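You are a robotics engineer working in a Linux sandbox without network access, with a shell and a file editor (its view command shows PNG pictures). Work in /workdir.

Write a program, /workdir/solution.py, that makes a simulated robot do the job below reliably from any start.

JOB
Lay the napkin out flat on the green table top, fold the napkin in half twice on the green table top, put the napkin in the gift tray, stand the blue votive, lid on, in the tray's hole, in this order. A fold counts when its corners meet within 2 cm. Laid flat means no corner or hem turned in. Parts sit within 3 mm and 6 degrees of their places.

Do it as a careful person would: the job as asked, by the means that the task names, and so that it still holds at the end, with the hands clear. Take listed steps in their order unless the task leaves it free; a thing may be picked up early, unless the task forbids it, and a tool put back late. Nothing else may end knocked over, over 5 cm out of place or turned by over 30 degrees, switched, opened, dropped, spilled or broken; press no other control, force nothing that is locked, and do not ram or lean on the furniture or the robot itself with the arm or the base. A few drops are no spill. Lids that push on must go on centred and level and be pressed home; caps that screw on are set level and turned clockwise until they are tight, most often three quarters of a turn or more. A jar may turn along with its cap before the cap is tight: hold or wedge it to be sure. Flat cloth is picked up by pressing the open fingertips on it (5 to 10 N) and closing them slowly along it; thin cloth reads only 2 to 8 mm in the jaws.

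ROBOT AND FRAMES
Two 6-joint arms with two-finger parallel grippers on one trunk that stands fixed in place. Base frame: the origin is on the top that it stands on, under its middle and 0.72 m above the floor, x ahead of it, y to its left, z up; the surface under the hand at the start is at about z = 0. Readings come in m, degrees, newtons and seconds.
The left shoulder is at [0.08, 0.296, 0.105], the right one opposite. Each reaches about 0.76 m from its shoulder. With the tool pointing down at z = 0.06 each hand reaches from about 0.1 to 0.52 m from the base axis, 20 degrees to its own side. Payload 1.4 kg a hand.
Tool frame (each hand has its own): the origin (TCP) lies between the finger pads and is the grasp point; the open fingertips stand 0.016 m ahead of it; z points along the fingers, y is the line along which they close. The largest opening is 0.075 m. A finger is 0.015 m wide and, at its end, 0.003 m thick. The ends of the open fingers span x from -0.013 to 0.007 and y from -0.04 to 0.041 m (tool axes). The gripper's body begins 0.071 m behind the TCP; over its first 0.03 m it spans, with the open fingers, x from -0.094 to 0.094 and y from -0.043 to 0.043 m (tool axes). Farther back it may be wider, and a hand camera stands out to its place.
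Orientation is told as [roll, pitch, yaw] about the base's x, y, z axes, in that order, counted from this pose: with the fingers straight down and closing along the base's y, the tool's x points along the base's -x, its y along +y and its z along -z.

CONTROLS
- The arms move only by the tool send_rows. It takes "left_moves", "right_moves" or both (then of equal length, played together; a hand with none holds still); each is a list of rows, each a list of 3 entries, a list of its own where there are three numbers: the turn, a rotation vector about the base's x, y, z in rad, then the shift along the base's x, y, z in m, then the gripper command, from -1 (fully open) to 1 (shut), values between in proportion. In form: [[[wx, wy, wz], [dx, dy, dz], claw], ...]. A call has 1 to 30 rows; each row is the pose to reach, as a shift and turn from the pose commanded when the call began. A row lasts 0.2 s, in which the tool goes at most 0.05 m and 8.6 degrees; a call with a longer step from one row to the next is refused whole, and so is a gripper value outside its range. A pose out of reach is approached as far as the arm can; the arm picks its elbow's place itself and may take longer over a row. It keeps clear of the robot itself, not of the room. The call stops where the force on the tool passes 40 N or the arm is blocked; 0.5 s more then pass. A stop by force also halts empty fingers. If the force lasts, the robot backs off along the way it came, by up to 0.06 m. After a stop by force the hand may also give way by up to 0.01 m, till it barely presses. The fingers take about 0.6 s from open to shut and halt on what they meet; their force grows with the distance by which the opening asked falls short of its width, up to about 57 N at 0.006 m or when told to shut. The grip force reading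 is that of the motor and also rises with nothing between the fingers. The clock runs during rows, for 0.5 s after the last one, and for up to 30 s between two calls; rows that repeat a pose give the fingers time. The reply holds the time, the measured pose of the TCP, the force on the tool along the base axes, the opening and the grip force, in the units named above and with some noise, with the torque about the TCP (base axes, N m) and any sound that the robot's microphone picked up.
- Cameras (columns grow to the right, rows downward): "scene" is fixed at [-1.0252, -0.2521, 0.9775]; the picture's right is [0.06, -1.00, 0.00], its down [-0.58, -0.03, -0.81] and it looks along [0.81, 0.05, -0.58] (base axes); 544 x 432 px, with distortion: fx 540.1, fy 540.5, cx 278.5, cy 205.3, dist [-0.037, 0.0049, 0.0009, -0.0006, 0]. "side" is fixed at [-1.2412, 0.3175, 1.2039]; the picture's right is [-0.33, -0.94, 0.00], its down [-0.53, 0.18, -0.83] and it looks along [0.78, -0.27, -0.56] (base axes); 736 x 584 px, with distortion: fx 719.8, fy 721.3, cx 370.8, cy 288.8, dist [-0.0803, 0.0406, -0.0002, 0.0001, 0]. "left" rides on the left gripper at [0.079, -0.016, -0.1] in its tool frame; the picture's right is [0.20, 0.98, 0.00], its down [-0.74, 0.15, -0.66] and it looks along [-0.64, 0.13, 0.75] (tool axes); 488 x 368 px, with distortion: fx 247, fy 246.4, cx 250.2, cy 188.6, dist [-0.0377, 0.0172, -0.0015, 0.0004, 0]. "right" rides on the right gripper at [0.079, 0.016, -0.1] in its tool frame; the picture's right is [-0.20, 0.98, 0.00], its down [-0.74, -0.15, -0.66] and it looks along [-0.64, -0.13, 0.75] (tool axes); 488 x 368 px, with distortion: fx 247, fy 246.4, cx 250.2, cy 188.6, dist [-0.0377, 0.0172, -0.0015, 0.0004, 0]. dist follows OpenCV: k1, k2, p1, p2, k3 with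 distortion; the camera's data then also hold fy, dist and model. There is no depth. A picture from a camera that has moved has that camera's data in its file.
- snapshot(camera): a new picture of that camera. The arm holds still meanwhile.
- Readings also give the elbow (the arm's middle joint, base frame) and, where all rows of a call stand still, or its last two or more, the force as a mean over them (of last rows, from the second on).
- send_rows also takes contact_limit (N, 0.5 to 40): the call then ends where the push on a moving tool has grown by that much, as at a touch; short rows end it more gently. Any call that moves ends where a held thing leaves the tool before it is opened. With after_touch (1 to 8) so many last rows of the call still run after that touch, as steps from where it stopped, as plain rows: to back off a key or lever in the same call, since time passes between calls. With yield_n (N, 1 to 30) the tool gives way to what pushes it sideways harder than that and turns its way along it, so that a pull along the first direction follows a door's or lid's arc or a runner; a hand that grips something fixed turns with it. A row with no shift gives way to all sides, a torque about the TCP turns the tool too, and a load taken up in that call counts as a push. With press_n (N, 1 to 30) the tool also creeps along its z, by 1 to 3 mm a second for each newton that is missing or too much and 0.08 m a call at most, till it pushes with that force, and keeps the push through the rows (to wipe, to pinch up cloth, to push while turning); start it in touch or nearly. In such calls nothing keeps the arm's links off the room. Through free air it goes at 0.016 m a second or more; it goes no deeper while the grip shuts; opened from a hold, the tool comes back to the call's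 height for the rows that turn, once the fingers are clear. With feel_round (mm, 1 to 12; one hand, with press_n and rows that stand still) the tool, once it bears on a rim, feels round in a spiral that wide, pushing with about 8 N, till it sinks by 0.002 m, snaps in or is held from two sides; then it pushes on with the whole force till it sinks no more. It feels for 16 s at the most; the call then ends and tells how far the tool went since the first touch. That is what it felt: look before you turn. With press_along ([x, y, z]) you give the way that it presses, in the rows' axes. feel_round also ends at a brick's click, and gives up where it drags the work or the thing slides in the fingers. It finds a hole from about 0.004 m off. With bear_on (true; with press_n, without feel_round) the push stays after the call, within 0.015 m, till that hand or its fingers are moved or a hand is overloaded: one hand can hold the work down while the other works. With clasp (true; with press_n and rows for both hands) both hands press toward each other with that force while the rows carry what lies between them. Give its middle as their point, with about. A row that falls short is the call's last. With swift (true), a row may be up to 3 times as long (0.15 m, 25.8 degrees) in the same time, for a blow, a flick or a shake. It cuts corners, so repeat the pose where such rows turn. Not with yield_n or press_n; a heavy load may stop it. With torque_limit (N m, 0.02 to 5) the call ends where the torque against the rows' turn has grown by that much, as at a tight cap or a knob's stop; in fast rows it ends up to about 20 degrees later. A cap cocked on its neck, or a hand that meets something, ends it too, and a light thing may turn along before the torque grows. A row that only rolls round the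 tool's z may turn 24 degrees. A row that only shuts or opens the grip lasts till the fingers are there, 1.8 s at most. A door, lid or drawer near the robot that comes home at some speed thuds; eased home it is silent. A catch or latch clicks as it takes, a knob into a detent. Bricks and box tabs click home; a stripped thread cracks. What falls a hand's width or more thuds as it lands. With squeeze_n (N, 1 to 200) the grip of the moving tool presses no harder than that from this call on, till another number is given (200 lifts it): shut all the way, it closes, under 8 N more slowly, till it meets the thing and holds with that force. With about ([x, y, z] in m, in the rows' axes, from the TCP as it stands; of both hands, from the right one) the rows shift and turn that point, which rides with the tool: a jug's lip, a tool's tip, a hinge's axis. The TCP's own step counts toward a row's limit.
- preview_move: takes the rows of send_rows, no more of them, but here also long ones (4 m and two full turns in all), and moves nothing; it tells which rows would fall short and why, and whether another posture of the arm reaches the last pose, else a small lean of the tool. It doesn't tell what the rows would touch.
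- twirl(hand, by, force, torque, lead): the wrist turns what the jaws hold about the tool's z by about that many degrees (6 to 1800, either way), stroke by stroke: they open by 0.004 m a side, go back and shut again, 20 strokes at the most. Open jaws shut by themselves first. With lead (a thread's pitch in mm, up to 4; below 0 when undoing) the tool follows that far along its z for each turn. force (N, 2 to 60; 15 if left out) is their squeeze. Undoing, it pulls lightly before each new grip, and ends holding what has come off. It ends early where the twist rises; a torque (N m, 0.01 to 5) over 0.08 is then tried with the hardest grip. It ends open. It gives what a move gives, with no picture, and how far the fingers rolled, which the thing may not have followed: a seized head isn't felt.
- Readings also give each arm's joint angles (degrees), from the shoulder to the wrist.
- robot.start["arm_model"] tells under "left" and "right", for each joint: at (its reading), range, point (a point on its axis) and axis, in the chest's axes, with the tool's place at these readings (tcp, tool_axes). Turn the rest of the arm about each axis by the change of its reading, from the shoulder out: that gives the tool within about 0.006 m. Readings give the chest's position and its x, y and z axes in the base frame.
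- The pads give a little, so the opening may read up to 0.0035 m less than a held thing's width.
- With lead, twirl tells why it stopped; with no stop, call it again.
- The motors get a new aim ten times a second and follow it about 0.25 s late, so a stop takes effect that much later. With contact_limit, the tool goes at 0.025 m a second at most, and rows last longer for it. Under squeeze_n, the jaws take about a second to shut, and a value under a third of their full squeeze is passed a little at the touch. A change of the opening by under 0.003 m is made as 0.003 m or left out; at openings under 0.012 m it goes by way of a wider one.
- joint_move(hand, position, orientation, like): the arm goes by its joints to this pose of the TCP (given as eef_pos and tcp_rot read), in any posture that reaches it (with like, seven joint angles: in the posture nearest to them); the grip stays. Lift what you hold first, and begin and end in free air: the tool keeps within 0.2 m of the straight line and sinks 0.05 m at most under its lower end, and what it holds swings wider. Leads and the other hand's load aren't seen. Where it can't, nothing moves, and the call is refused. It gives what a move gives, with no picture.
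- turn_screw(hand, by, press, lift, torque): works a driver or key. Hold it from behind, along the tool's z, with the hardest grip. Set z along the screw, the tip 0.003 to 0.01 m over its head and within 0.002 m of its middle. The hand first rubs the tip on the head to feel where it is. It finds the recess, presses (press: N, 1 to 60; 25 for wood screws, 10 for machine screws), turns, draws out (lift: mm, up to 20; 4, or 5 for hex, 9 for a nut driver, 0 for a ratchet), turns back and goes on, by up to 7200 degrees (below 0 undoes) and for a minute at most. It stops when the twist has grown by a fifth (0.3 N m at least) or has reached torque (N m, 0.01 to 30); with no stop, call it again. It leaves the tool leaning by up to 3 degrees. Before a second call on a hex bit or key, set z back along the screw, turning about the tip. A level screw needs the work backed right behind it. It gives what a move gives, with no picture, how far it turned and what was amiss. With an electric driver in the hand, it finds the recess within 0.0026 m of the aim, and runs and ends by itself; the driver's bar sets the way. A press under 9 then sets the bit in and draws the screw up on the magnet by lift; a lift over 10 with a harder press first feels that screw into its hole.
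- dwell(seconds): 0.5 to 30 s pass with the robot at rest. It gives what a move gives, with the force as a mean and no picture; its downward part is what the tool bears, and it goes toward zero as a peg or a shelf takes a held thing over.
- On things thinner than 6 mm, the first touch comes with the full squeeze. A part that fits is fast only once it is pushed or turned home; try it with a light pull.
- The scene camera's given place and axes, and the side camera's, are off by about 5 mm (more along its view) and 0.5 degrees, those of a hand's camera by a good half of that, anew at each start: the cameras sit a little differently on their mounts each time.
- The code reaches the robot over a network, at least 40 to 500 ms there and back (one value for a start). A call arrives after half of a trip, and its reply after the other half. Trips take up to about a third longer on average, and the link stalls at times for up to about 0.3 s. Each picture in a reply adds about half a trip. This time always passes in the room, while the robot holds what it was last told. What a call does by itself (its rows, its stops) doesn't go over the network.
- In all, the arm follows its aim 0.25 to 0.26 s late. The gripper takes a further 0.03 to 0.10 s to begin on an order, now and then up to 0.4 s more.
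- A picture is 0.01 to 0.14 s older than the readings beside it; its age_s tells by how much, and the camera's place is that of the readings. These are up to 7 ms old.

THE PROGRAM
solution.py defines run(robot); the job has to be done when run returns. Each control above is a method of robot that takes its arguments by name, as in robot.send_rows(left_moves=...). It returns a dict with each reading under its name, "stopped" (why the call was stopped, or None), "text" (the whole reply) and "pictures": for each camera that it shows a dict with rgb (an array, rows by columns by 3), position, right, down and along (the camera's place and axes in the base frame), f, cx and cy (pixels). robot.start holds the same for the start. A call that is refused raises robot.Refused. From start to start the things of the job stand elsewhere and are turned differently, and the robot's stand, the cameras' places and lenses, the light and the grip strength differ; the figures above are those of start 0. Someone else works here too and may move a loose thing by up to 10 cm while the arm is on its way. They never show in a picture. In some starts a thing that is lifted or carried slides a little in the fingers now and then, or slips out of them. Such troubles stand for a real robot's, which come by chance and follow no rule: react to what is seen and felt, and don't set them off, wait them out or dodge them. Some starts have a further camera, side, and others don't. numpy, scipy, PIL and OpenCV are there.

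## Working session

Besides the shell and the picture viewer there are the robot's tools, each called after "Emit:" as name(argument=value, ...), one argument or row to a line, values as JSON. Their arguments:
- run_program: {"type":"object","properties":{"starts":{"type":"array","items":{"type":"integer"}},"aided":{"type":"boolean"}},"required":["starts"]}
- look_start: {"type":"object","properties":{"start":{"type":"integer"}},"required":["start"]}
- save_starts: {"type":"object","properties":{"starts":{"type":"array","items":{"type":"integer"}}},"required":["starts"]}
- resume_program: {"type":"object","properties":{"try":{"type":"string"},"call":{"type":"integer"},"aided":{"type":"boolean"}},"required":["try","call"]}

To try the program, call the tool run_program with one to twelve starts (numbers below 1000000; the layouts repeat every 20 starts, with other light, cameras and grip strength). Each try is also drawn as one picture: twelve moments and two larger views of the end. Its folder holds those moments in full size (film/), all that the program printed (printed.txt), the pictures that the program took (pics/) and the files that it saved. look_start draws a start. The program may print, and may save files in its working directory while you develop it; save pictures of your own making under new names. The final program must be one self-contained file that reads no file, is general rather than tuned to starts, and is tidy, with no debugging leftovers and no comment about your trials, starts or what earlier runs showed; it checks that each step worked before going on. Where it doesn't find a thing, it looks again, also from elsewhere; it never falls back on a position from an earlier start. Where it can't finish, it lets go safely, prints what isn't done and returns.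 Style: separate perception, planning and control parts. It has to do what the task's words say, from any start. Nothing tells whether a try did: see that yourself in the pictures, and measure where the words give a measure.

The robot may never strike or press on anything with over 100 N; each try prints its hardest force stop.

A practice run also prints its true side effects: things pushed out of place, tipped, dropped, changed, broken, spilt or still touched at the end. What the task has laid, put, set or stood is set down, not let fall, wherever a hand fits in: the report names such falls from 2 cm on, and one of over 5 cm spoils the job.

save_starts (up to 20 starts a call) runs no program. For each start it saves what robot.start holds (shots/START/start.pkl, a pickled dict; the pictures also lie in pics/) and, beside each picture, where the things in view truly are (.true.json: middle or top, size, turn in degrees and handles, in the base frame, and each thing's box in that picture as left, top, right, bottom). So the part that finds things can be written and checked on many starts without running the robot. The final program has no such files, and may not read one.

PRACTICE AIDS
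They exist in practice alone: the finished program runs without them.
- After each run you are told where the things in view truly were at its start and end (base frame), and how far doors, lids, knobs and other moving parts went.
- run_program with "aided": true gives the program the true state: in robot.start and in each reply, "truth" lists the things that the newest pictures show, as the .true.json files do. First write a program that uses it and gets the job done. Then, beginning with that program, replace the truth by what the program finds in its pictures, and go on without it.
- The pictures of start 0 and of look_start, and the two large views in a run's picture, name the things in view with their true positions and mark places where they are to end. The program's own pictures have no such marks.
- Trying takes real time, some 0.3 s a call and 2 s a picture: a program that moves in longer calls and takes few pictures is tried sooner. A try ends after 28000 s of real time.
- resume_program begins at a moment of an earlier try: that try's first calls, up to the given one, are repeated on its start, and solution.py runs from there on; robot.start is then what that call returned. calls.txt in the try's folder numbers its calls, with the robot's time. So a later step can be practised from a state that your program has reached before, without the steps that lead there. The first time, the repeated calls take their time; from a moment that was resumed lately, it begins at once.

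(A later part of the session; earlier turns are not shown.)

```bash
cd /workdir && for r in $(ls runs | tail -6); do echo == $r; grep -vE "^    true|^   pinch.*OK|stretch" runs/$r/log.txt | cut -c1-170; done
```

```text
== 054_start106
SURVEY s0 t5 #4 views 2 area 0.25 [120, 221, 89, 259] 0.23 0.56O1:- 0.41W0:- 0.17O1:1 0.13O0:1
SPREAD pp promise 0.33 width 0.254-0.342 trail 180 cost 3.85 [[145, -161], [154, 93]] askew [15, -15]
SURVEY s1 t39 #19 views 3 area 0.48 [134, 300, 212, 302] 0.47 0.82O0:1 0.04O0:0
SPREAD Cp promise 0.77 width 0.200-0.200 trail 55 cost 1.74 [[184, 88], [273, -91]] askew [-15, -15]
SURVEY s2 t75 #33 views 3 area 0.55 [186, 250, 238, 323] 0.53 0.50O0:1 0.29W0:-
SPREAD Cp promise 0.59 width 0.170-0.170 trail 55 cost 3.30 [[104, -58], [242, -156]] askew [-30, 45]
SURVEY s3 t109 #47 views 3 area 0.62 [232, 302, 220, 287] 0.6 0.88W1:0 0.27O1:-
SPREAD Cp promise 0.80 width 0.230-0.230 trail 55 cost 2.86 [[244, 150], [138, -54]] askew [-15, -30]
SURVEY s4 t142 #61 views 3 area 0.54 [209, 212, 227, 287] 0.52 0.70W1:0
SPREAD pC promise 0.68 width 0.200-0.200 trail -55 cost 1.28 [[247, 52], [113, -97]] askew [15, 15]
   ! send_rows 182.0  ['left hand out of reach, approached as far as the arm can: row 4 (row 4: joint 6 at its end (1 is at the shoulder); short by 0.009 m and 4.0 degree
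SURVEY s5 t184 #78 views 3 area 0.54 [226, 263, 175, 280] 0.53 0.55O0:1 0.36O0:- 0.30O0:0 0.11W0:3
SPREAD CC promise 0.44 width 0.294-0.312 trail 0 cost 0.35 [[126, 93], [274, -161]] askew [0, 0]
   pinch l t202 #84 [154, 79] lean 0 yaw 30 tip [160, 70, 4] 0.0015 FAIL
   pinch r t202 #84 [254, -141] lean 0 yaw 64 tip [239, -136, 1] 0.0 FAIL
 spread FAILED t205 #85
SURVEY s6 t211 #89 views 2 area 0.58 [236, 270, 177, 290] 0.56 0.64O0:1 0.38W1:0 0.28O0:- 0.04W0:3
SPREAD CC promise 0.37 width 0.312-0.312 trail 0 cost 0.40 [[121, 99], [263, -164]] askew [0, 0]
SURVEY s7 t244 #103 views 3 area 0.92 [296, 301, 314, 293] 0.88 0.80W0:3 0.60O0:1 0.56W1:0 0.11O1:2
FLAT False 0.88 t244 #103
FOLD t244 #103
 fold done True t268 #112
SURVEY s8 t277 #117 views 3 area 0.52 [163, 312, 159, 313] 0.5 0.94O1:2 0.81W1:- 0.49O0:- 0.34W0:3
FOLD1 True [18, 7] [[102, -156], [264, -170], [291, 140], [133, 156]] t277 #117
FOLD t277 #117
   layers t294 #124 [252, -12] tip [255, -10, 10] 0.0023 50.7 True
 fold done True t311 #131
SURVEY s9 t314 #134 views 2 area 0.27 [169, 157, 164, 161] 0.26 0.94O1:- 0.91O0:- 0.84W1:- 0.39W0:2
FOLD2 True 23 [[105, -126], [273, -136], [273, 21], [110, 35]] t314 #134
   found tray t319 #137 [211, -675, 2] tip [213, -661, 218] 0.0745 lid [14, -653, 15] 0 dle [27, -549, 27] 0
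SURVEY s10 t350 #148 views 2 area 0.27 [166, 157, 169, 158] 0.26 0.97O1:- 0.93O0:- 0.75W0:2
DELIVER t358 #150
 deliver done True t374 #158
TRAY True 26 [[284, -647, 10], [268, -646, 9], [291, -649, 6], [293, -653, 6]] t377 #160
== 054_start107
SURVEY s0 t5 #4 views 2 area 0.25 [108, 237, 94, 257] 0.23 0.52O1:1
SPREAD pp promise 0.33 width 0.275-0.342 trail 180 cost 3.95 [[181, -178], [249, 88]] askew [0, 0]
SURVEY s1 t39 #19 views 3 area 0.52 [45, 429, 280, 302] 0.5 0.84O0:1 0.31W0:0 0.30O1:- 0.26O0:-
SPREAD CC promise 0.96 width 0.312-0.312 trail 0 cost 6.21 [[171, 83], [366, -157]] askew [0, -60]
SURVEY s2 t78 #35 views 4 area 0.83 [243, 291, 318, 316] 0.81 0.62W1:0 0.52O0:1
SPREAD CC promise 1.10 width 0.312-0.312 trail 0 cost 6.84 [[363, 52], [74, 154]] askew [0, -75]
   ! send_rows 83.7  ["right hand out of reach, approached as far as the arm can: row 17 (row 17: the arm would meet the robot's body; short by 0.021 m and 3.0 degrees)"]
   ! send_rows 85.8  ["right hand out of reach, approached as far as the arm can: row 1 (row 1: the arm would meet the robot's body; short by 0.037 m and 3.0 degrees)"]
   travel: ['left', 'right'] fell short
   no hover
   pinch l t86 #37 [335, 54] lean 24 yaw -110 tip [200, 104, 182] 0.0749 FAIL
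   pinch r t86 #37 [80, 124] lean -38 yaw 3 tip [15, 156, 521] 0.075 FAIL
 spread FAILED t86 #37
SURVEY s3 t93 #43 views 3 area 0.83 [241, 286, 323, 319] 0.81 0.82W1:0 0.41O0:1
SPREAD pp promise 0.34 width 0.312-0.342 trail 180 cost 3.87 [[63, -167], [244, 101]] askew [15, -15]
SURVEY s4 t128 #59 views 4 area 0.48 [151, 319, 189, 253] 0.45 0.95W1:3 0.89O0:1 0.25W0:- 0.21W0:-
SPREAD pC promise 0.82 width 0.260-0.260 trail -55 cost 1.53 [[263, 132], [252, -128]] askew [-75, 0]
   ! send_rows 161.5  ['left hand out of reach, approached as far as the arm can: row 8 (row 8: the arm would meet the other arm; short by 0.027 m and 7.0 degrees)']
   ! send_rows 163.2  ['left hand out of reach, approached as far as the arm can: row 1 (row 1: the arm would meet the other arm; short by 0.028 m and 7.0 degrees)']
   travel: ['left', 'right'] fell short
SURVEY s5 t167 #75 views 3 area 0.35 [178, 195, 152, 282] 0.34 0.95O0:- 0.79W1:3 0.63O0:2 0.42O1:-
SPREAD CC promise 0.72 width 0.257-0.312 trail 0 cost 1.07 [[300, 251], [107, 79]] askew [0, 0]
SURVEY s6 t200 #90 views 3 area 0.39 [142, 228, 161, 303] 0.36 0.76W1:0 0.75O0:- 0.70O1:2 0.42W1:3
SPREAD Cp promise 0.67 width 0.260-0.260 trail 55 cost 2.33 [[41, 141], [69, -118]] askew [-15, -30]
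   ! send_rows 221.4  ['left hand out of reach, approached as far as the arm can: row 14 (row 14: the arm would meet the other arm; short by 0.008 m and 2.0 degrees)']
   go: fell short {'l': [210, -44, 58], 'r': [357, -132, 53]}
   through failed 0.0021 0.0023 [210, -44, 58] [357, -132, 53]
   ! send_rows 222.4  ['left hand out of reach, approached as far as the arm can: row 2 (row 2: the arm would meet the other arm; short by 0.02 m and 6.0 degrees)']
   go: fell short {'l': [191, -43, 41]}
   ! send_rows 224.8  ['left hand out of reach, approached as far as the arm can: row 1 (row 1: the arm would meet the other arm; short by 0.027 m and 0.0 degrees)']
   ! send_rows 226.2  ['left hand out of reach, approached as far as the arm can: row 1 (row 1: the arm would meet the other arm; short by 0.027 m and 0.0 degrees)']
   travel: ['left'] fell short
   ! send_rows 227.0  ['right hand out of reach, approached as far as the arm can: row 1 (row 1: the arm would meet the other arm; short by 0.02 m and 7.0 degrees)']
   go: fell short {'r': [357, -132, 53]}
 spread FAILED t232 #105
SURVEY s7 t235 #109 views 2 area 0.32 [164, 205, 126, 283] 0.3 0.59O0:- 0.25O1:- 0.05O1:1
FLAT False 0.3 t235 #109
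== 054_start108
SURVEY s0 t5 #4 views 2 area 0.30 [119, 188, 172, 287] 0.29 0.80O1:2 0.77W0:3
SPREAD pp promise 0.33 width 0.271-0.342 trail 180 cost 4.04 [[134, -164], [164, 105]] askew [0, 0]
SURVEY s1 t40 #21 views 4 area 0.35 [79, 336, 144, 321] 0.32 0.96O1:2 0.32O0:- 0.03W0:0
SPREAD pC promise 0.83 width 0.230-0.230 trail -55 cost 4.73 [[286, 76], [310, -153]] askew [0, 30]
SURVEY s2 t76 #35 views 3 area 0.55 [222, 252, 203, 247] 0.53 0.93O0:- 0.68O0:- 0.57O0:2 0.27O1:-
SPREAD pC promise 0.77 width 0.260-0.260 trail -55 cost 2.35 [[118, 66], [268, -148]] askew [0, 15]
   ! send_rows 92.4 stopped in row 6 (left hand): the held thing left the tool; the commanded pose is now the measured one []
   go: stopped in row 6 (left hand): the held thing left the tool;  {'l': [206, 57, 136], 'r': [221, -89, 137]}
   through failed 0.0 0.0017 [206, 57, 136] [221, -89, 137]
 spread FAILED t103 #46
SURVEY s3 t107 #50 views 2 area 0.52 [234, 252, 262, 167] 0.48 0.86O1:2 0.68W0:3
SPREAD pC promise 0.79 width 0.230-0.230 trail -55 cost 1.56 [[278, 154], [86, 27]] askew [30, 15]
   ! send_rows 127.7  ['right hand out of reach, approached as far as the arm can: row 9 (row 9: the arm would meet the other arm; short by 0.012 m and 1.0 degrees)']
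   go: fell short {'l': [340, 61, 134], 'r': [258, -30, 143]}
   through failed 0.0017 0.0017 [340, 61, 134] [258, -30, 143]
   go: fell short {'l': [214, 45, 17]}
 spread FAILED t146 #65
SURVEY s4 t150 #69 views 2 area 0.46 [206, 236, 227, 184] 0.44 0.35W0:- 0.22O0:2 0.20O1:-
SPREAD pC promise 0.47 width 0.200-0.200 trail -55 cost 5.89 [[142, -42], [309, -154]] askew [-15, 15]
SURVEY s5 t190 #83 views 3 area 0.51 [153, 265, 230, 285] 0.49 0.43W1:0 0.09O0:2
SPREAD pp promise 0.34 width 0.310-0.342 trail 180 cost 2.80 [[298, -112], [280, 197]] askew [15, 60]
SURVEY s6 t224 #98 views 3 area 0.50 [332, 67, 327, 265] 0.49 0.86W0:3 0.63W1:0 0.58O0:- 0.36O0:2 0.26O1:-
SPREAD CC promise 1.19 width 0.312-0.312 trail 0 cost 3.32 [[113, -2], [367, -178]] askew [0, 30]
   ! send_rows 233.6  ['right hand out of reach, approached as far as the arm can: row 6 (row 6: the arm would meet the other arm; short by 0.019 m and 2.0 degrees)']
   ! send_rows 234.4  ['right hand out of reach, approached as far as the arm can: row 1 (row 1: the arm would meet the other arm; short by 0.03 m and 3.0 degrees)']
   travel: ['left', 'right'] fell short
   no hover
   pinch l t234 #101 [140, -11] lean 0 yaw -127 tip [139, -12, 69] 0.0751 FAIL
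   pinch r t234 #101 [346, -155] lean 38 yaw 109 tip [327, -178, 70] 0.0748 FAIL
 spread FAILED t234 #101
SURVEY s7 t246 #108 views 3 area 0.51 [326, 47, 340, 264] 0.49 0.73W0:3 0.62W0:- 0.58W1:0 0.46O0:- 0.44O0:- 0.27O0:2 0.23O1:-
FLAT False 0.49 t246 #108
== 054_start109
SURVEY s0 t5 #4 views 2 area 0.24 [100, 229, 92, 274] 0.23 0.17O0:1
SPREAD pp promise 0.33 width 0.270-0.342 trail 180 cost 4.05 [[146, -138], [115, 130]] askew [0, 0]
SURVEY s1 t46 #21 views 4 area 0.51 [128, 343, 245, 221] 0.51 0.96O0:1 0.42O1:- 0.34W0:- 0.21W1:-
SPREAD Cp promise 0.85 width 0.200-0.200 trail 55 cost 1.78 [[170, 76], [257, -105]] askew [-15, -15]
SURVEY s2 t84 #35 views 3 area 0.42 [130, 254, 167, 288] 0.42 0.87W1:0 0.76O1:- 0.69O0:1 0.48O0:1
SPREAD Cp promise 0.79 width 0.230-0.230 trail 55 cost 3.42 [[303, 158], [161, -24]] askew [-15, -15]
SURVEY s3 t123 #49 views 3 area 0.61 [206, 282, 248, 248] 0.59 0.69W0:- 0.68W1:0
SPREAD CC promise 0.70 width 0.249-0.312 trail 0 cost 0.57 [[284, 100], [108, -77]] askew [0, 0]
SURVEY s4 t168 #66 views 4 area 0.75 [313, 234, 311, 232] 0.73 0.91W0:- 0.88W1:0 0.22O0:- 0.21W1:- 0.17O0:1
SPREAD CC promise 0.83 width 0.235-0.312 trail 0 cost 1.30 [[64, 113], [49, -121]] askew [0, 0]
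   ! send_rows 171.9  ['left hand out of reach, approached as far as the arm can: row 1 (row 1: joint 4 at its end (1 is at the shoulder); short by 0.033 m and 7.0 degree
SURVEY s5 t206 #82 views 3 area 0.73 [309, 247, 295, 237] 0.7 0.68O0:- 0.48W1:0
SPREAD Cp promise 0.62 width 0.230-0.230 trail 55 cost 3.02 [[81, 108], [57, -122]] askew [30, -30]
   ! send_rows 220.2  ["left hand out of reach, approached as far as the arm can: row 5 (row 5: the arm would meet the robot's body; short by 0.004 m and 0.0 degrees)"]
SURVEY s6 t248 #98 views 3 area 0.59 [194, 253, 258, 294] 0.57 0.47O0:- 0.45O1:- 0.35W0:- 0.21W0:- 0.20W1:0
SPREAD pC promise 0.39 width 0.170-0.170 trail -55 cost 3.17 [[200, 60], [166, -107]] askew [15, 15]
   ! send_rows 291.2  ["right hand out of reach, approached as far as the arm can: row 7 (row 7: the arm would meet the robot's body; short by 0.03 m and 8.0 degrees)"]
SURVEY s7 t300 #114 views 2 area 0.50 [268, 192, 247, 210] 0.48 0.75W0:- 0.33O0:- 0.05W1:0
FLAT False 0.48 t300 #114
== 054_start110
SURVEY s0 t8 #6 views 3 area 0.21 [98, 229, 86, 231] 0.23 0.58O0:- 0.34O0:- 0.28O1:- 0.26O1:-
SPREAD pp promise 0.33 width 0.255-0.342 trail 180 cost 3.93 [[225, -132], [155, 113]] askew [15, 0]
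SURVEY s1 t48 #23 views 4 area 0.42 [55, 319, 246, 287] 0.42 0.92O0:1 0.26W0:- 0.26O0:- 0.21O0:-
SPREAD Cp promise 0.82 width 0.200-0.200 trail 55 cost 2.10 [[186, 60], [303, -103]] askew [-15, -15]
   pinch l t62 #28 [215, 41] lean 16 yaw -167 tip [234, 38, 4] 0.0015 FAIL
   pinch r t62 #28 [285, -70] lean -16 yaw 21 tip [278, -63, 4] 0.0 FAIL
 spread FAILED t65 #29
SURVEY s2 t74 #35 views 3 area 0.43 [184, 337, 197, 176] 0.41 0.53W0:- 0.29O0:-
SPREAD Cp promise 0.56 width 0.230-0.230 trail 55 cost 4.22 [[343, 176], [234, -27]] askew [0, -30]
SURVEY s3 t113 #49 views 3 area 0.44 [220, 213, 195, 203] 0.43 0.74W0:- 0.29W0:-
SPREAD Cp promise 0.73 width 0.170-0.170 trail 55 cost 5.27 [[280, 102], [171, -29]] askew [-45, -15]
SURVEY s4 t160 #64 views 3 area 0.43 [200, 212, 148, 296] 0.43 0.86O1:2 0.51O0:- 0.46O0:- 0.33O0:-
SPREAD pC promise 0.34 width 0.170-0.170 trail -55 cost 5.04 [[263, 49], [133, -62]] askew [-60, 0]
   ! send_rows 201.7  ['right hand out of reach, approached as far as the arm can: row 18 (row 18: the arm would meet the other arm; short by 0.015 m and 6.0 degrees)']
   ! send_rows 202.8  ['right hand out of reach, approached as far as the arm can: row 1 (row 1: the arm would meet the other arm; short by 0.013 m and 7.0 degrees)']
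   travel: ['left', 'right'] fell short
SURVEY s5 t206 #80 views 3 area 0.65 [258, 267, 217, 282] 0.62 0.61W0:- 0.21W1:0 0.18O1:2
SPREAD pC promise 0.52 width 0.170-0.170 trail -55 cost 4.50 [[253, 174], [125, 62]] askew [-45, 15]
SURVEY s6 t250 #95 views 3 area 0.51 [225, 292, 143, 258] 0.5 0.61W1:0 0.40O0:-
SPREAD pC promise 0.59 width 0.230-0.230 trail -55 cost 1.87 [[126, 108], [190, -113]] askew [15, 0]
   ! send_rows 273.5  ['right hand out of reach, approached as far as the arm can: row 11 (row 11: the arm would meet the other arm; short by 0.016 m and 3.0 degrees)']
   go: fell short {'l': [344, 89, 94], 'r': [223, 8, 105]}
   through failed 0.0023 0.0015 [344, 89, 94] [223, 8, 105]
   ! send_rows 274.6  ['left hand out of reach, approached as far as the arm can: row 1 (row 1: the arm would meet the other arm; short by 0.012 m and 3.0 degrees)']
   go: fell short {'l': [336, 89, 86]}
 spread FAILED t289 #109
SURVEY s7 t300 #115 views 3 area 0.31 [155, 191, 132, 304] 0.32 0.35W1:0 0.31W0:-
FLAT False 0.32 t300 #115
== 054_start111
SURVEY s0 t5 #4 views 2 area 0.25 [116, 215, 95, 241] 0.23 0.43O0:1 0.33O1:- 0.27O0:- 0.24W0:-
SPREAD pp promise 0.33 width 0.254-0.342 trail 180 cost 4.16 [[233, -198], [183, 51]] askew [0, 0]
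SURVEY s1 t38 #19 views 3 area 0.30 [111, 286, 116, 234] 0.3 0.78O0:1 0.32W0:- 0.27O1:-
SPREAD pp promise 0.34 width 0.292-0.342 trail 180 cost 6.74 [[345, -139], [361, 153]] askew [15, 0]
SURVEY s2 t72 #34 views 3 area 0.49 [163, 270, 300, 281] 0.49 0.89O0:1 0.73O0:2 0.34W0:- 0.28O0:-
SPREAD pC promise 0.81 width 0.200-0.200 trail -55 cost 1.63 [[262, 157], [119, 16]] askew [15, 15]
   ! send_rows 80.7  ["right hand out of reach, approached as far as the arm can: row 26 (row 26: the arm would meet the robot's body; short by 0.004 m and 2.0 degrees)"]
   ! send_rows 81.5  ["right hand out of reach, approached as far as the arm can: row 1 (row 1: the arm would meet the robot's body; short by 0.025 m and 8.0 degrees)"]
   travel: ['left', 'right'] fell short
   no hover
   pinch l t82 #36 [252, 121] lean -8 yaw -30 tip [251, 121, 69] 0.0748 FAIL
   pinch r t82 #36 [148, 25] lean 0 yaw 155 tip [69, -102, 122] 0.0732 FAIL
 spread FAILED t82 #36
SURVEY s3 t95 #42 views 3 area 0.48 [163, 247, 306, 293] 0.49 0.92O0:1 0.91O1:2 0.45O1:-
SPREAD Cp promise 0.50 width 0.200-0.200 trail 55 cost 1.63 [[119, 15], [273, -114]] askew [-15, -15]
SURVEY s4 t131 #56 views 3 area 0.52 [189, 281, 195, 256] 0.52 0.65O0:1 0.59W1:0 0.27O1:-
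SPREAD pC promise 0.67 width 0.200-0.200 trail -55 cost 1.23 [[270, 84], [126, -55]] askew [15, 15]
   pinch l t147 #62 [263, 49] lean -8 yaw -31 tip [256, 35, 3] 0.0016 FAIL
   pinch r t147 #62 [156, -47] lean 0 yaw 146 tip [176, -48, 4] 0.0 FAIL
 spread FAILED t150 #63
SURVEY s5 t168 #71 views 3 area 0.52 [196, 266, 201, 262] 0.52 0.95O0:1 0.48W1:0 0.39O1:-
SPREAD pC promise 0.50 width 0.230-0.230 trail -55 cost 1.52 [[287, 108], [131, -61]] askew [30, 15]
SURVEY s6 t204 #85 views 3 area 0.58 [221, 225, 261, 278] 0.56 0.98O0:1 0.92O1:2 0.48W1:0
SPREAD CC promise 0.86 width 0.270-0.312 trail 0 cost 0.74 [[116, 74], [298, -124]] askew [0, 0]
SURVEY s7 t241 #101 views 3 area 0.92 [312, 269, 307, 317] 0.9 0.91O1:2 0.50O0:1 0.15O0:0 0.03W0:3
FLAT False 0.9 t241 #101
FOLD t241 #101
 fold done True t266 #110
SURVEY s8 t274 #115 views 3 area 0.50 [157, 319, 152, 309] 0.49 0.45O0:- 0.27O0:2 0.26W1:0
FOLD1 True [4, 13] [[101, -160], [258, -170], [266, 148], [115, 150]] t274 #115
FOLD t274 #115
   layers t291 #122 [237, -9] tip [237, -9, 9] 0.0019 50.8 True
   ! send_rows 294.9  ["left hand out of reach, approached as far as the arm can: row 3 (row 3: the arm would meet the robot's body; short by 0.011 m and 0.0 degrees)"]
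   go: fell short {'l': [123, -3, 29]}
   pinch l t295 #124 [124, -5] lean 0 yaw 178 tip [123, -3, 29] 0.0446 FAIL
 fold done False t303 #125
SURVEY s9 t310 #131 views 3 area 0.47 [158, 287, 149, 306] 0.46 0.94O0:2 0.73O0:- 0.32W1:1
FOLD2 False 284 [[108, -153], [266, -154], [266, 133], [118, 152]] t310 #131
```

```bash
cd /workdir; cat lib/sv.py lib/cview.py; grep -E "SPREAD|spread|SURVEY|FLAT|hang" runs/013_start[0-5]/log.txt | cut -c1-150 | head -70
```

```text
"""sv.py RUNPREFIX starts : sheet of the surveys"""
import sys;sys.path.insert(0,'/workdir/lib')
from cview import *
run=sys.argv[1];ims=[];lab=[];rows=[]
for n in sys.argv[2].split(','):
    S=load_shots(f'{run}_start{n}');tags=[]
    for s in S:
        if s['tag'] not in tags+['start','close','hang']:tags.append(s['tag'])
    row=[]
    for t in tags:
        ss=[s for s in S if s['tag']==t];M=ClothMap([.2,0],.36,FE.open_table)
        for s in ss:M.add(view_of(s))
        cv=max(M.views,key=lambda v:v.area)
        row.append((draw_cloth(cv,M.corners(),truth_of(ss[-1]),sc=.62,box=[.02,.41,-.28,.28]),f'{n} {t}'))
    rows.append(row)
W=max(map(len,rows))
for r in rows:
    r+=[(np.zeros_like(r[0][0]),'')]*(W-len(r));ims+=[a for a,_ in r];lab+=[b for _,b in r]
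sheet(ims,'/workdir/view/a.png',W,lab)
from dev import *
from draw import sheet
class FakeEyes(Eyes):
    def __init__(s,dy=0):
        class Rb: start=S0
        s.motion=Motion(Rb,MODEL);s.calibration=type('K',(),dict(extent=np.array([-.052,.446,-1.005+dy,.366+dy])))
FE=FakeEyes()
def draw_cloth(cv,corners=(),T=None,sc=1.0,box=None,txt=True):
    im=cv.layer(cv.view.rgb).copy();im[~cv.seen]//=2
    im=cv2.resize(im,None,fx=sc,fy=sc,interpolation=cv2.INTER_CUBIC)
    im=np.ascontiguousarray(im.transpose(1,0,2)[::-1,::-1]);N=im.shape[0]
    def px(p): q=(np.asarray(p[:2])-cv.origin)/cv.CELL*sc;return (int(N-1-q[1]),int(N-1-q[0]))
    for c in corners:
        col=(255,255,0) if c.score>.5 else (0,255,255) if c.score>.25 else (90,90,90)
        for k,s in enumerate(c.sides): cv2.line(im,px(c.point),px(c.point+s*.02),(0,0,0) if k==c.hemmed_side and c.score>.25 else col,1,cv2.LINE_AA)
        if c.score>.1 and txt: cv2.putText(im,f"{c.score:.2f}{'W' if c.hem else 'O'}",tuple(np.add(px(c.point-c.inward*.016),[-20,4]).tolist()),0,.38,col,1,cv2.LINE_AA)
    if T:
        for k,p in enumerate(T['own_corners']):
            p=np.array(p);e=cv.view.place;g=e+(p-e)*(e[2]-cv.z)/(e[2]-p[2]);q=px(g);cv2.circle(im,q,2,(0,0,255),-1);cv2.putText(im,f'{k}'+(f'^{p[2]*1000:.0f}' if p[2]>.005 else ''),(q[0]+4,q[1]-3),0,.38,(0,0,255),1,cv2.LINE_AA)
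    if box is not None:
        a,b=px([box[1],box[3]]),px([box[0],box[2]]);im=im[max(a[1],0):b[1],max(a[0],0):b[0]]
    return im
runs/013_start0/log.txt:SURVEY s0 14.2 views 2 area 0.26 fill 0.71 [0.127 0.255] 0.21 0.60O1:None 0.60O0:None 0.43O0:1
runs/013_start0/log.txt:SPREAD promise 0.60 width 0.191-0.300 edge 0.06 cost 0.67
runs/013_start0/log.txt: spread done True 56.6
runs/013_start0/log.txt:SURVEY s1 69.4 views 3 area 0.45 fill 0.61 [0.242 0.276] 0.4 0.71O1:1 0.13O1:2 0.04O1:0
runs/013_start0/log.txt:SPREAD promise 0.62 width 0.220-0.220 edge 0.37 cost 3.73
runs/013_start0/log.txt: spread done True 112.4
runs/013_start0/log.txt:SURVEY s2 127.1 views 2 area 0.57 fill 0.74 [0.302 0.225] 0.5 0.64O1:1 0.09W0:0 0.08W1:2 0.04W1:3
runs/013_start0/log.txt:SPREAD promise 0.57 width 0.260-0.260 edge 0.06 cost 3.53
runs/013_start0/log.txt: spread done True 169.7
runs/013_start0/log.txt:SURVEY s3 183.8 views 2 area 0.74 fill 0.87 [0.251 0.302] 0.65 0.29O0:None 0.14O0:1 0.10W0:0
runs/013_start0/log.txt:SPREAD promise 0.38 width 0.260-0.260 edge 0.06 cost 0.34
runs/013_start0/log.txt: spread done True 221.9
runs/013_start0/log.txt:SURVEY s4 238.8 views 3 area 0.67 fill 0.80 [0.25  0.302] 0.59 0.40O1:1 0.31W1:None 0.17W0:0
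runs/013_start0/log.txt:FLAT False
runs/013_start1/log.txt:SURVEY s0 17.1 views 3 area 0.23 fill 0.60 [0.128 0.265] 0.2 0.87O1:2 0.53O0:1
runs/013_start1/log.txt:SPREAD promise 0.60 width 0.197-0.300 edge 0.06 cost 0.95
runs/013_start1/log.txt: spread done True 59.2
runs/013_start1/log.txt:SURVEY s1 70.5 views 3 area 0.52 fill 0.72 [0.221 0.29 ] 0.45 0.96W0:3 0.96W1:None
runs/013_start1/log.txt:SPREAD promise 0.87 width 0.271-0.300 edge 0.37 cost 2.95
runs/013_start1/log.txt: spread done True 106.9
runs/013_start1/log.txt:SURVEY s2 121.7 views 2 area 0.95 fill 0.85 [0.307 0.324] 0.84 0.92O0:1 0.50W0:3 0.45O1:2
runs/013_start1/log.txt:SPREAD promise 0.94 width 0.300-0.300 edge 0.06 cost 2.63
runs/013_start1/log.txt: spread done False 151.8
runs/013_start1/log.txt:SURVEY s3 168.8 views 2 area 0.94 fill 0.86 [0.308 0.318] 0.83 0.94O0:1 0.64O1:2 0.53W0:3
runs/013_start1/log.txt:SPREAD promise 1.06 width 0.300-0.300 edge 0.37 cost 6.43
runs/013_start1/log.txt: spread done True 204.5
runs/013_start1/log.txt:SURVEY s4 221.4 views 3 area 0.93 fill 0.87 [0.316 0.305] 0.79 0.87O0:1 0.86W0:3 0.52O1:2
runs/013_start1/log.txt:FLAT False
runs/013_start2/log.txt:SURVEY s0 12.7 views 2 area 0.24 fill 0.69 [0.124 0.255] 0.21 0.83O1:None 0.37O0:1 0.35O0:None
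runs/013_start2/log.txt:SPREAD promise 0.55 width 0.207-0.300 edge 0.06 cost 0.58
runs/013_start2/log.txt: spread done True 45.0
runs/013_start2/log.txt:SURVEY s1 54.9 views 2 area 0.41 fill 0.62 [0.225 0.265] 0.36 0.82O1:1 0.53O1:0 0.52O1:2 0.41O0:None 0.23O0:None
runs/013_start2/log.txt:SPREAD promise 0.68 width 0.260-0.260 edge 0.37 cost 3.20
runs/013_start2/log.txt: spread done True 85.7
runs/013_start2/log.txt:SURVEY s2 100.5 views 3 area 0.83 fill 0.84 [0.317 0.279] 0.73 0.98W1:3 0.62O1:1 0.56W0:None 0.42O1:None 0.41W0:None
runs/013_start2/log.txt:SPREAD promise 0.97 width 0.300-0.300 edge 0.06 cost 4.06
runs/013_start2/log.txt: spread done False 142.8
runs/013_start2/log.txt:SURVEY s3 154.9 views 2 area 0.78 fill 0.88 [0.284 0.278] 0.68 0.98W1:3 0.33W0:None 0.02W0:1 0.02W1:0
runs/013_start2/log.txt:SPREAD promise 0.78 width 0.260-0.260 edge 0.06 cost 0.61
runs/013_start2/log.txt: spread done True 184.4
runs/013_start2/log.txt:SURVEY s4 196.9 views 3 area 0.83 fill 0.89 [0.292 0.284] 0.73 0.39W1:3 0.21O0:None 0.07O1:1
runs/013_start2/log.txt:FLAT False
runs/013_start3/log.txt:SURVEY s0 13.2 views 2 area 0.27 fill 0.67 [0.136 0.265] 0.24 0.85O1:None 0.66W0:3
runs/013_start3/log.txt:SURVEY s1 54.2 views 4 area 0.29 fill 0.68 [0.136 0.276] 0.26 0.95W1:0 0.24W1:None 0.24W0:None 0.21O1:None 0.06O0:2
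runs/013_start3/log.txt:SPREAD promise 0.83 width 0.300-0.300 edge 0.37 cost 4.67
runs/013_start3/log.txt: spread done True 88.7
runs/013_start3/log.txt:SURVEY s2 96.4 views 1 area 0.37 fill 0.63 [0.204 0.258] 0.32 0.35O1:0 0.21W0:None
runs/013_start3/log.txt:SPREAD promise 0.41 width 0.260-0.260 edge 0.06 cost 1.65
runs/013_start3/log.txt: spread done False 108.7
runs/013_start3/log.txt:SURVEY s3 112.6 views 1 area 0.38 fill 0.64 [0.257 0.207] 0.32 0.50O1:0 0.20W0:None
runs/013_start3/log.txt:SPREAD promise 0.37 width 0.253-0.300 edge 0.06 cost 2.99
runs/013_start3/log.txt: spread done False 125.5
runs/013_start3/log.txt:SURVEY s4 129.6 views 1 area 0.37 fill 0.64 [0.257 0.203] 0.32 0.46O1:0 0.22W0:None
runs/013_start3/log.txt:FLAT False
runs/013_start4/log.txt:SURVEY s0 15.0 views 2 area 0.26 fill 0.71 [0.129 0.25 ] 0.22 0.48O0:None 0.41O0:None 0.37O0:1
runs/013_start4/log.txt:SPREAD promise 0.27 width 0.187-0.300 edge 0.06 cost 0.70
runs/013_start4/log.txt: spread done True 56.2
runs/013_start4/log.txt:SURVEY s1 66.9 views 2 area 0.44 fill 0.65 [0.232 0.259] 0.37 0.64O1:1 0.44O0:0 0.24O1:2
runs/013_start4/log.txt:SPREAD promise 0.66 width 0.300-0.300 edge 0.06 cost 0.57
runs/013_start4/log.txt: spread done True 105.8
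runs/013_start4/log.txt:SURVEY s2 122.0 views 3 area 0.47 fill 0.54 [0.234 0.33 ] 0.41 0.60O1:1 0.52O1:None 0.32O1:None 0.26W0:0
runs/013_start4/log.txt:SPREAD promise 0.78 width 0.300-0.300 edge 0.06 cost 1.52
runs/013_start4/log.txt: spread done True 164.6
runs/013_start4/log.txt:SURVEY s3 180.7 views 4 area 1.03 fill 0.93 [0.315 0.314] 0.9 0.99O1:1 0.91W1:3 0.33O0:None 0.02W1:0
runs/013_start4/log.txt:SPREAD promise 1.02 width 0.300-0.300 edge 0.06 cost 1.84
runs/013_start4/log.txt: spread done True 221.3
runs/013_start4/log.txt:SURVEY s4 233.3 views 2 area 1.02 fill 0.92 [0.312 0.318] 0.89 0.93O1:1 0.55W1:3 0.52O0:None 0.28W0:0
runs/013_start4/log.txt:FLAT False
runs/013_start5/log.txt:SURVEY s0 13.9 views 2 area 0.26 fill 0.72 [0.113 0.288] 0.21 0.36O1:None 0.32O0:None 0.31O1:None 0.12O0:1
runs/013_start5/log.txt:SPREAD promise 0.72 width 0.300-0.300 edge 0.06 cost 0.35
```

```bash
cd /workdir; wc -l src/*.py lib/*.py; cat solution.py; cat lib/sv.py
```

```text
    98 src/a_head.py
   246 src/b_kin.py
   184 src/c_motion.py
    82 src/d_camera.py
    46 src/e_viewplan.py
   106 src/f_colour.py
   123 src/g_calib.py
    58 src/h_eyes.py
   195 src/i_cloth.py
   171 src/i_things.py
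    97 src/j_grip.py
   127 src/k_flatplan.py
   105 src/k_foldplan.py
    40 src/k_partplan.py
   205 src/m_hands.py
   144 src/n_parts.py
   139 src/p_job.py
    28 lib/cam.py
    22 lib/cview.py
    38 lib/dev.py
    22 lib/draw.py
    81 lib/exp.py
    32 lib/f2.py
    40 lib/fake.py
     7 lib/hs.py
     9 lib/last.py
    51 lib/posefit.py
    78 lib/rob.py
    17 lib/show.py
    19 lib/sv.py
    11 lib/tv.py
   117 lib/x.py
  2738 total
import sys; sys.path.insert(0,'/workdir/lib')
from x import *
import traceback
def run(robot):
    J=setup(robot);m,H=J.motion,J.hands
    C=lambda:np.array(J.K['kin']['own_corners'])
    try:
        n=J.flatten(J.survey_anew());log('FLAT',J.lies_flat(n),J.K['kin']['lies_open'],J.clock())
        if n.area>.85*SIDE**2:
            ok,n=J.fold(first_fold,n);log('FOLD1',ok,fold_gaps(C()),mm(n.quadrangle()),J.clock())
            if ok:ok,n=J.fold(second_fold,n);log('FOLD2',ok,spread_of(C()),mm(n.quadrangle()),J.clock())
            if ok:
                ok=J.put_in_tray(n);J.eyes.tag='tray';J.eyes.look({Rr:disc_points(J.tray.place,.17)});log('TRAY',ok,spread_of(C()),mm(C()),J.clock())
    except Exception: log(traceback.format_exc())
"""sv.py RUNPREFIX starts : sheet of the surveys"""
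import sys;sys.path.insert(0,'/workdir/lib')
from cview import *
run=sys.argv[1];ims=[];lab=[];rows=[]
for n in sys.argv[2].split(','):
    S=load_shots(f'{run}_start{n}');tags=[]
    for s in S:
        if s['tag'] not in tags+['start','close','hang']:tags.append(s['tag'])
    row=[]
    for t in tags:
        ss=[s for s in S if s['tag']==t];M=ClothMap([.2,0],.36,FE.open_table)
        for s in ss:M.add(view_of(s))
        cv=max(M.views,key=lambda v:v.area)
        row.append((draw_cloth(cv,M.corners(),truth_of(ss[-1]),sc=.62,box=[.02,.41,-.28,.28]),f'{n} {t}'))
    rows.append(row)
W=max(map(len,rows))
for r in rows:
    r+=[(np.zeros_like(r[0][0]),'')]*(W-len(r));ims+=[a for a,_ in r];lab+=[b for _,b in r]
sheet(ims,'/workdir/view/a.png',W,lab)
```

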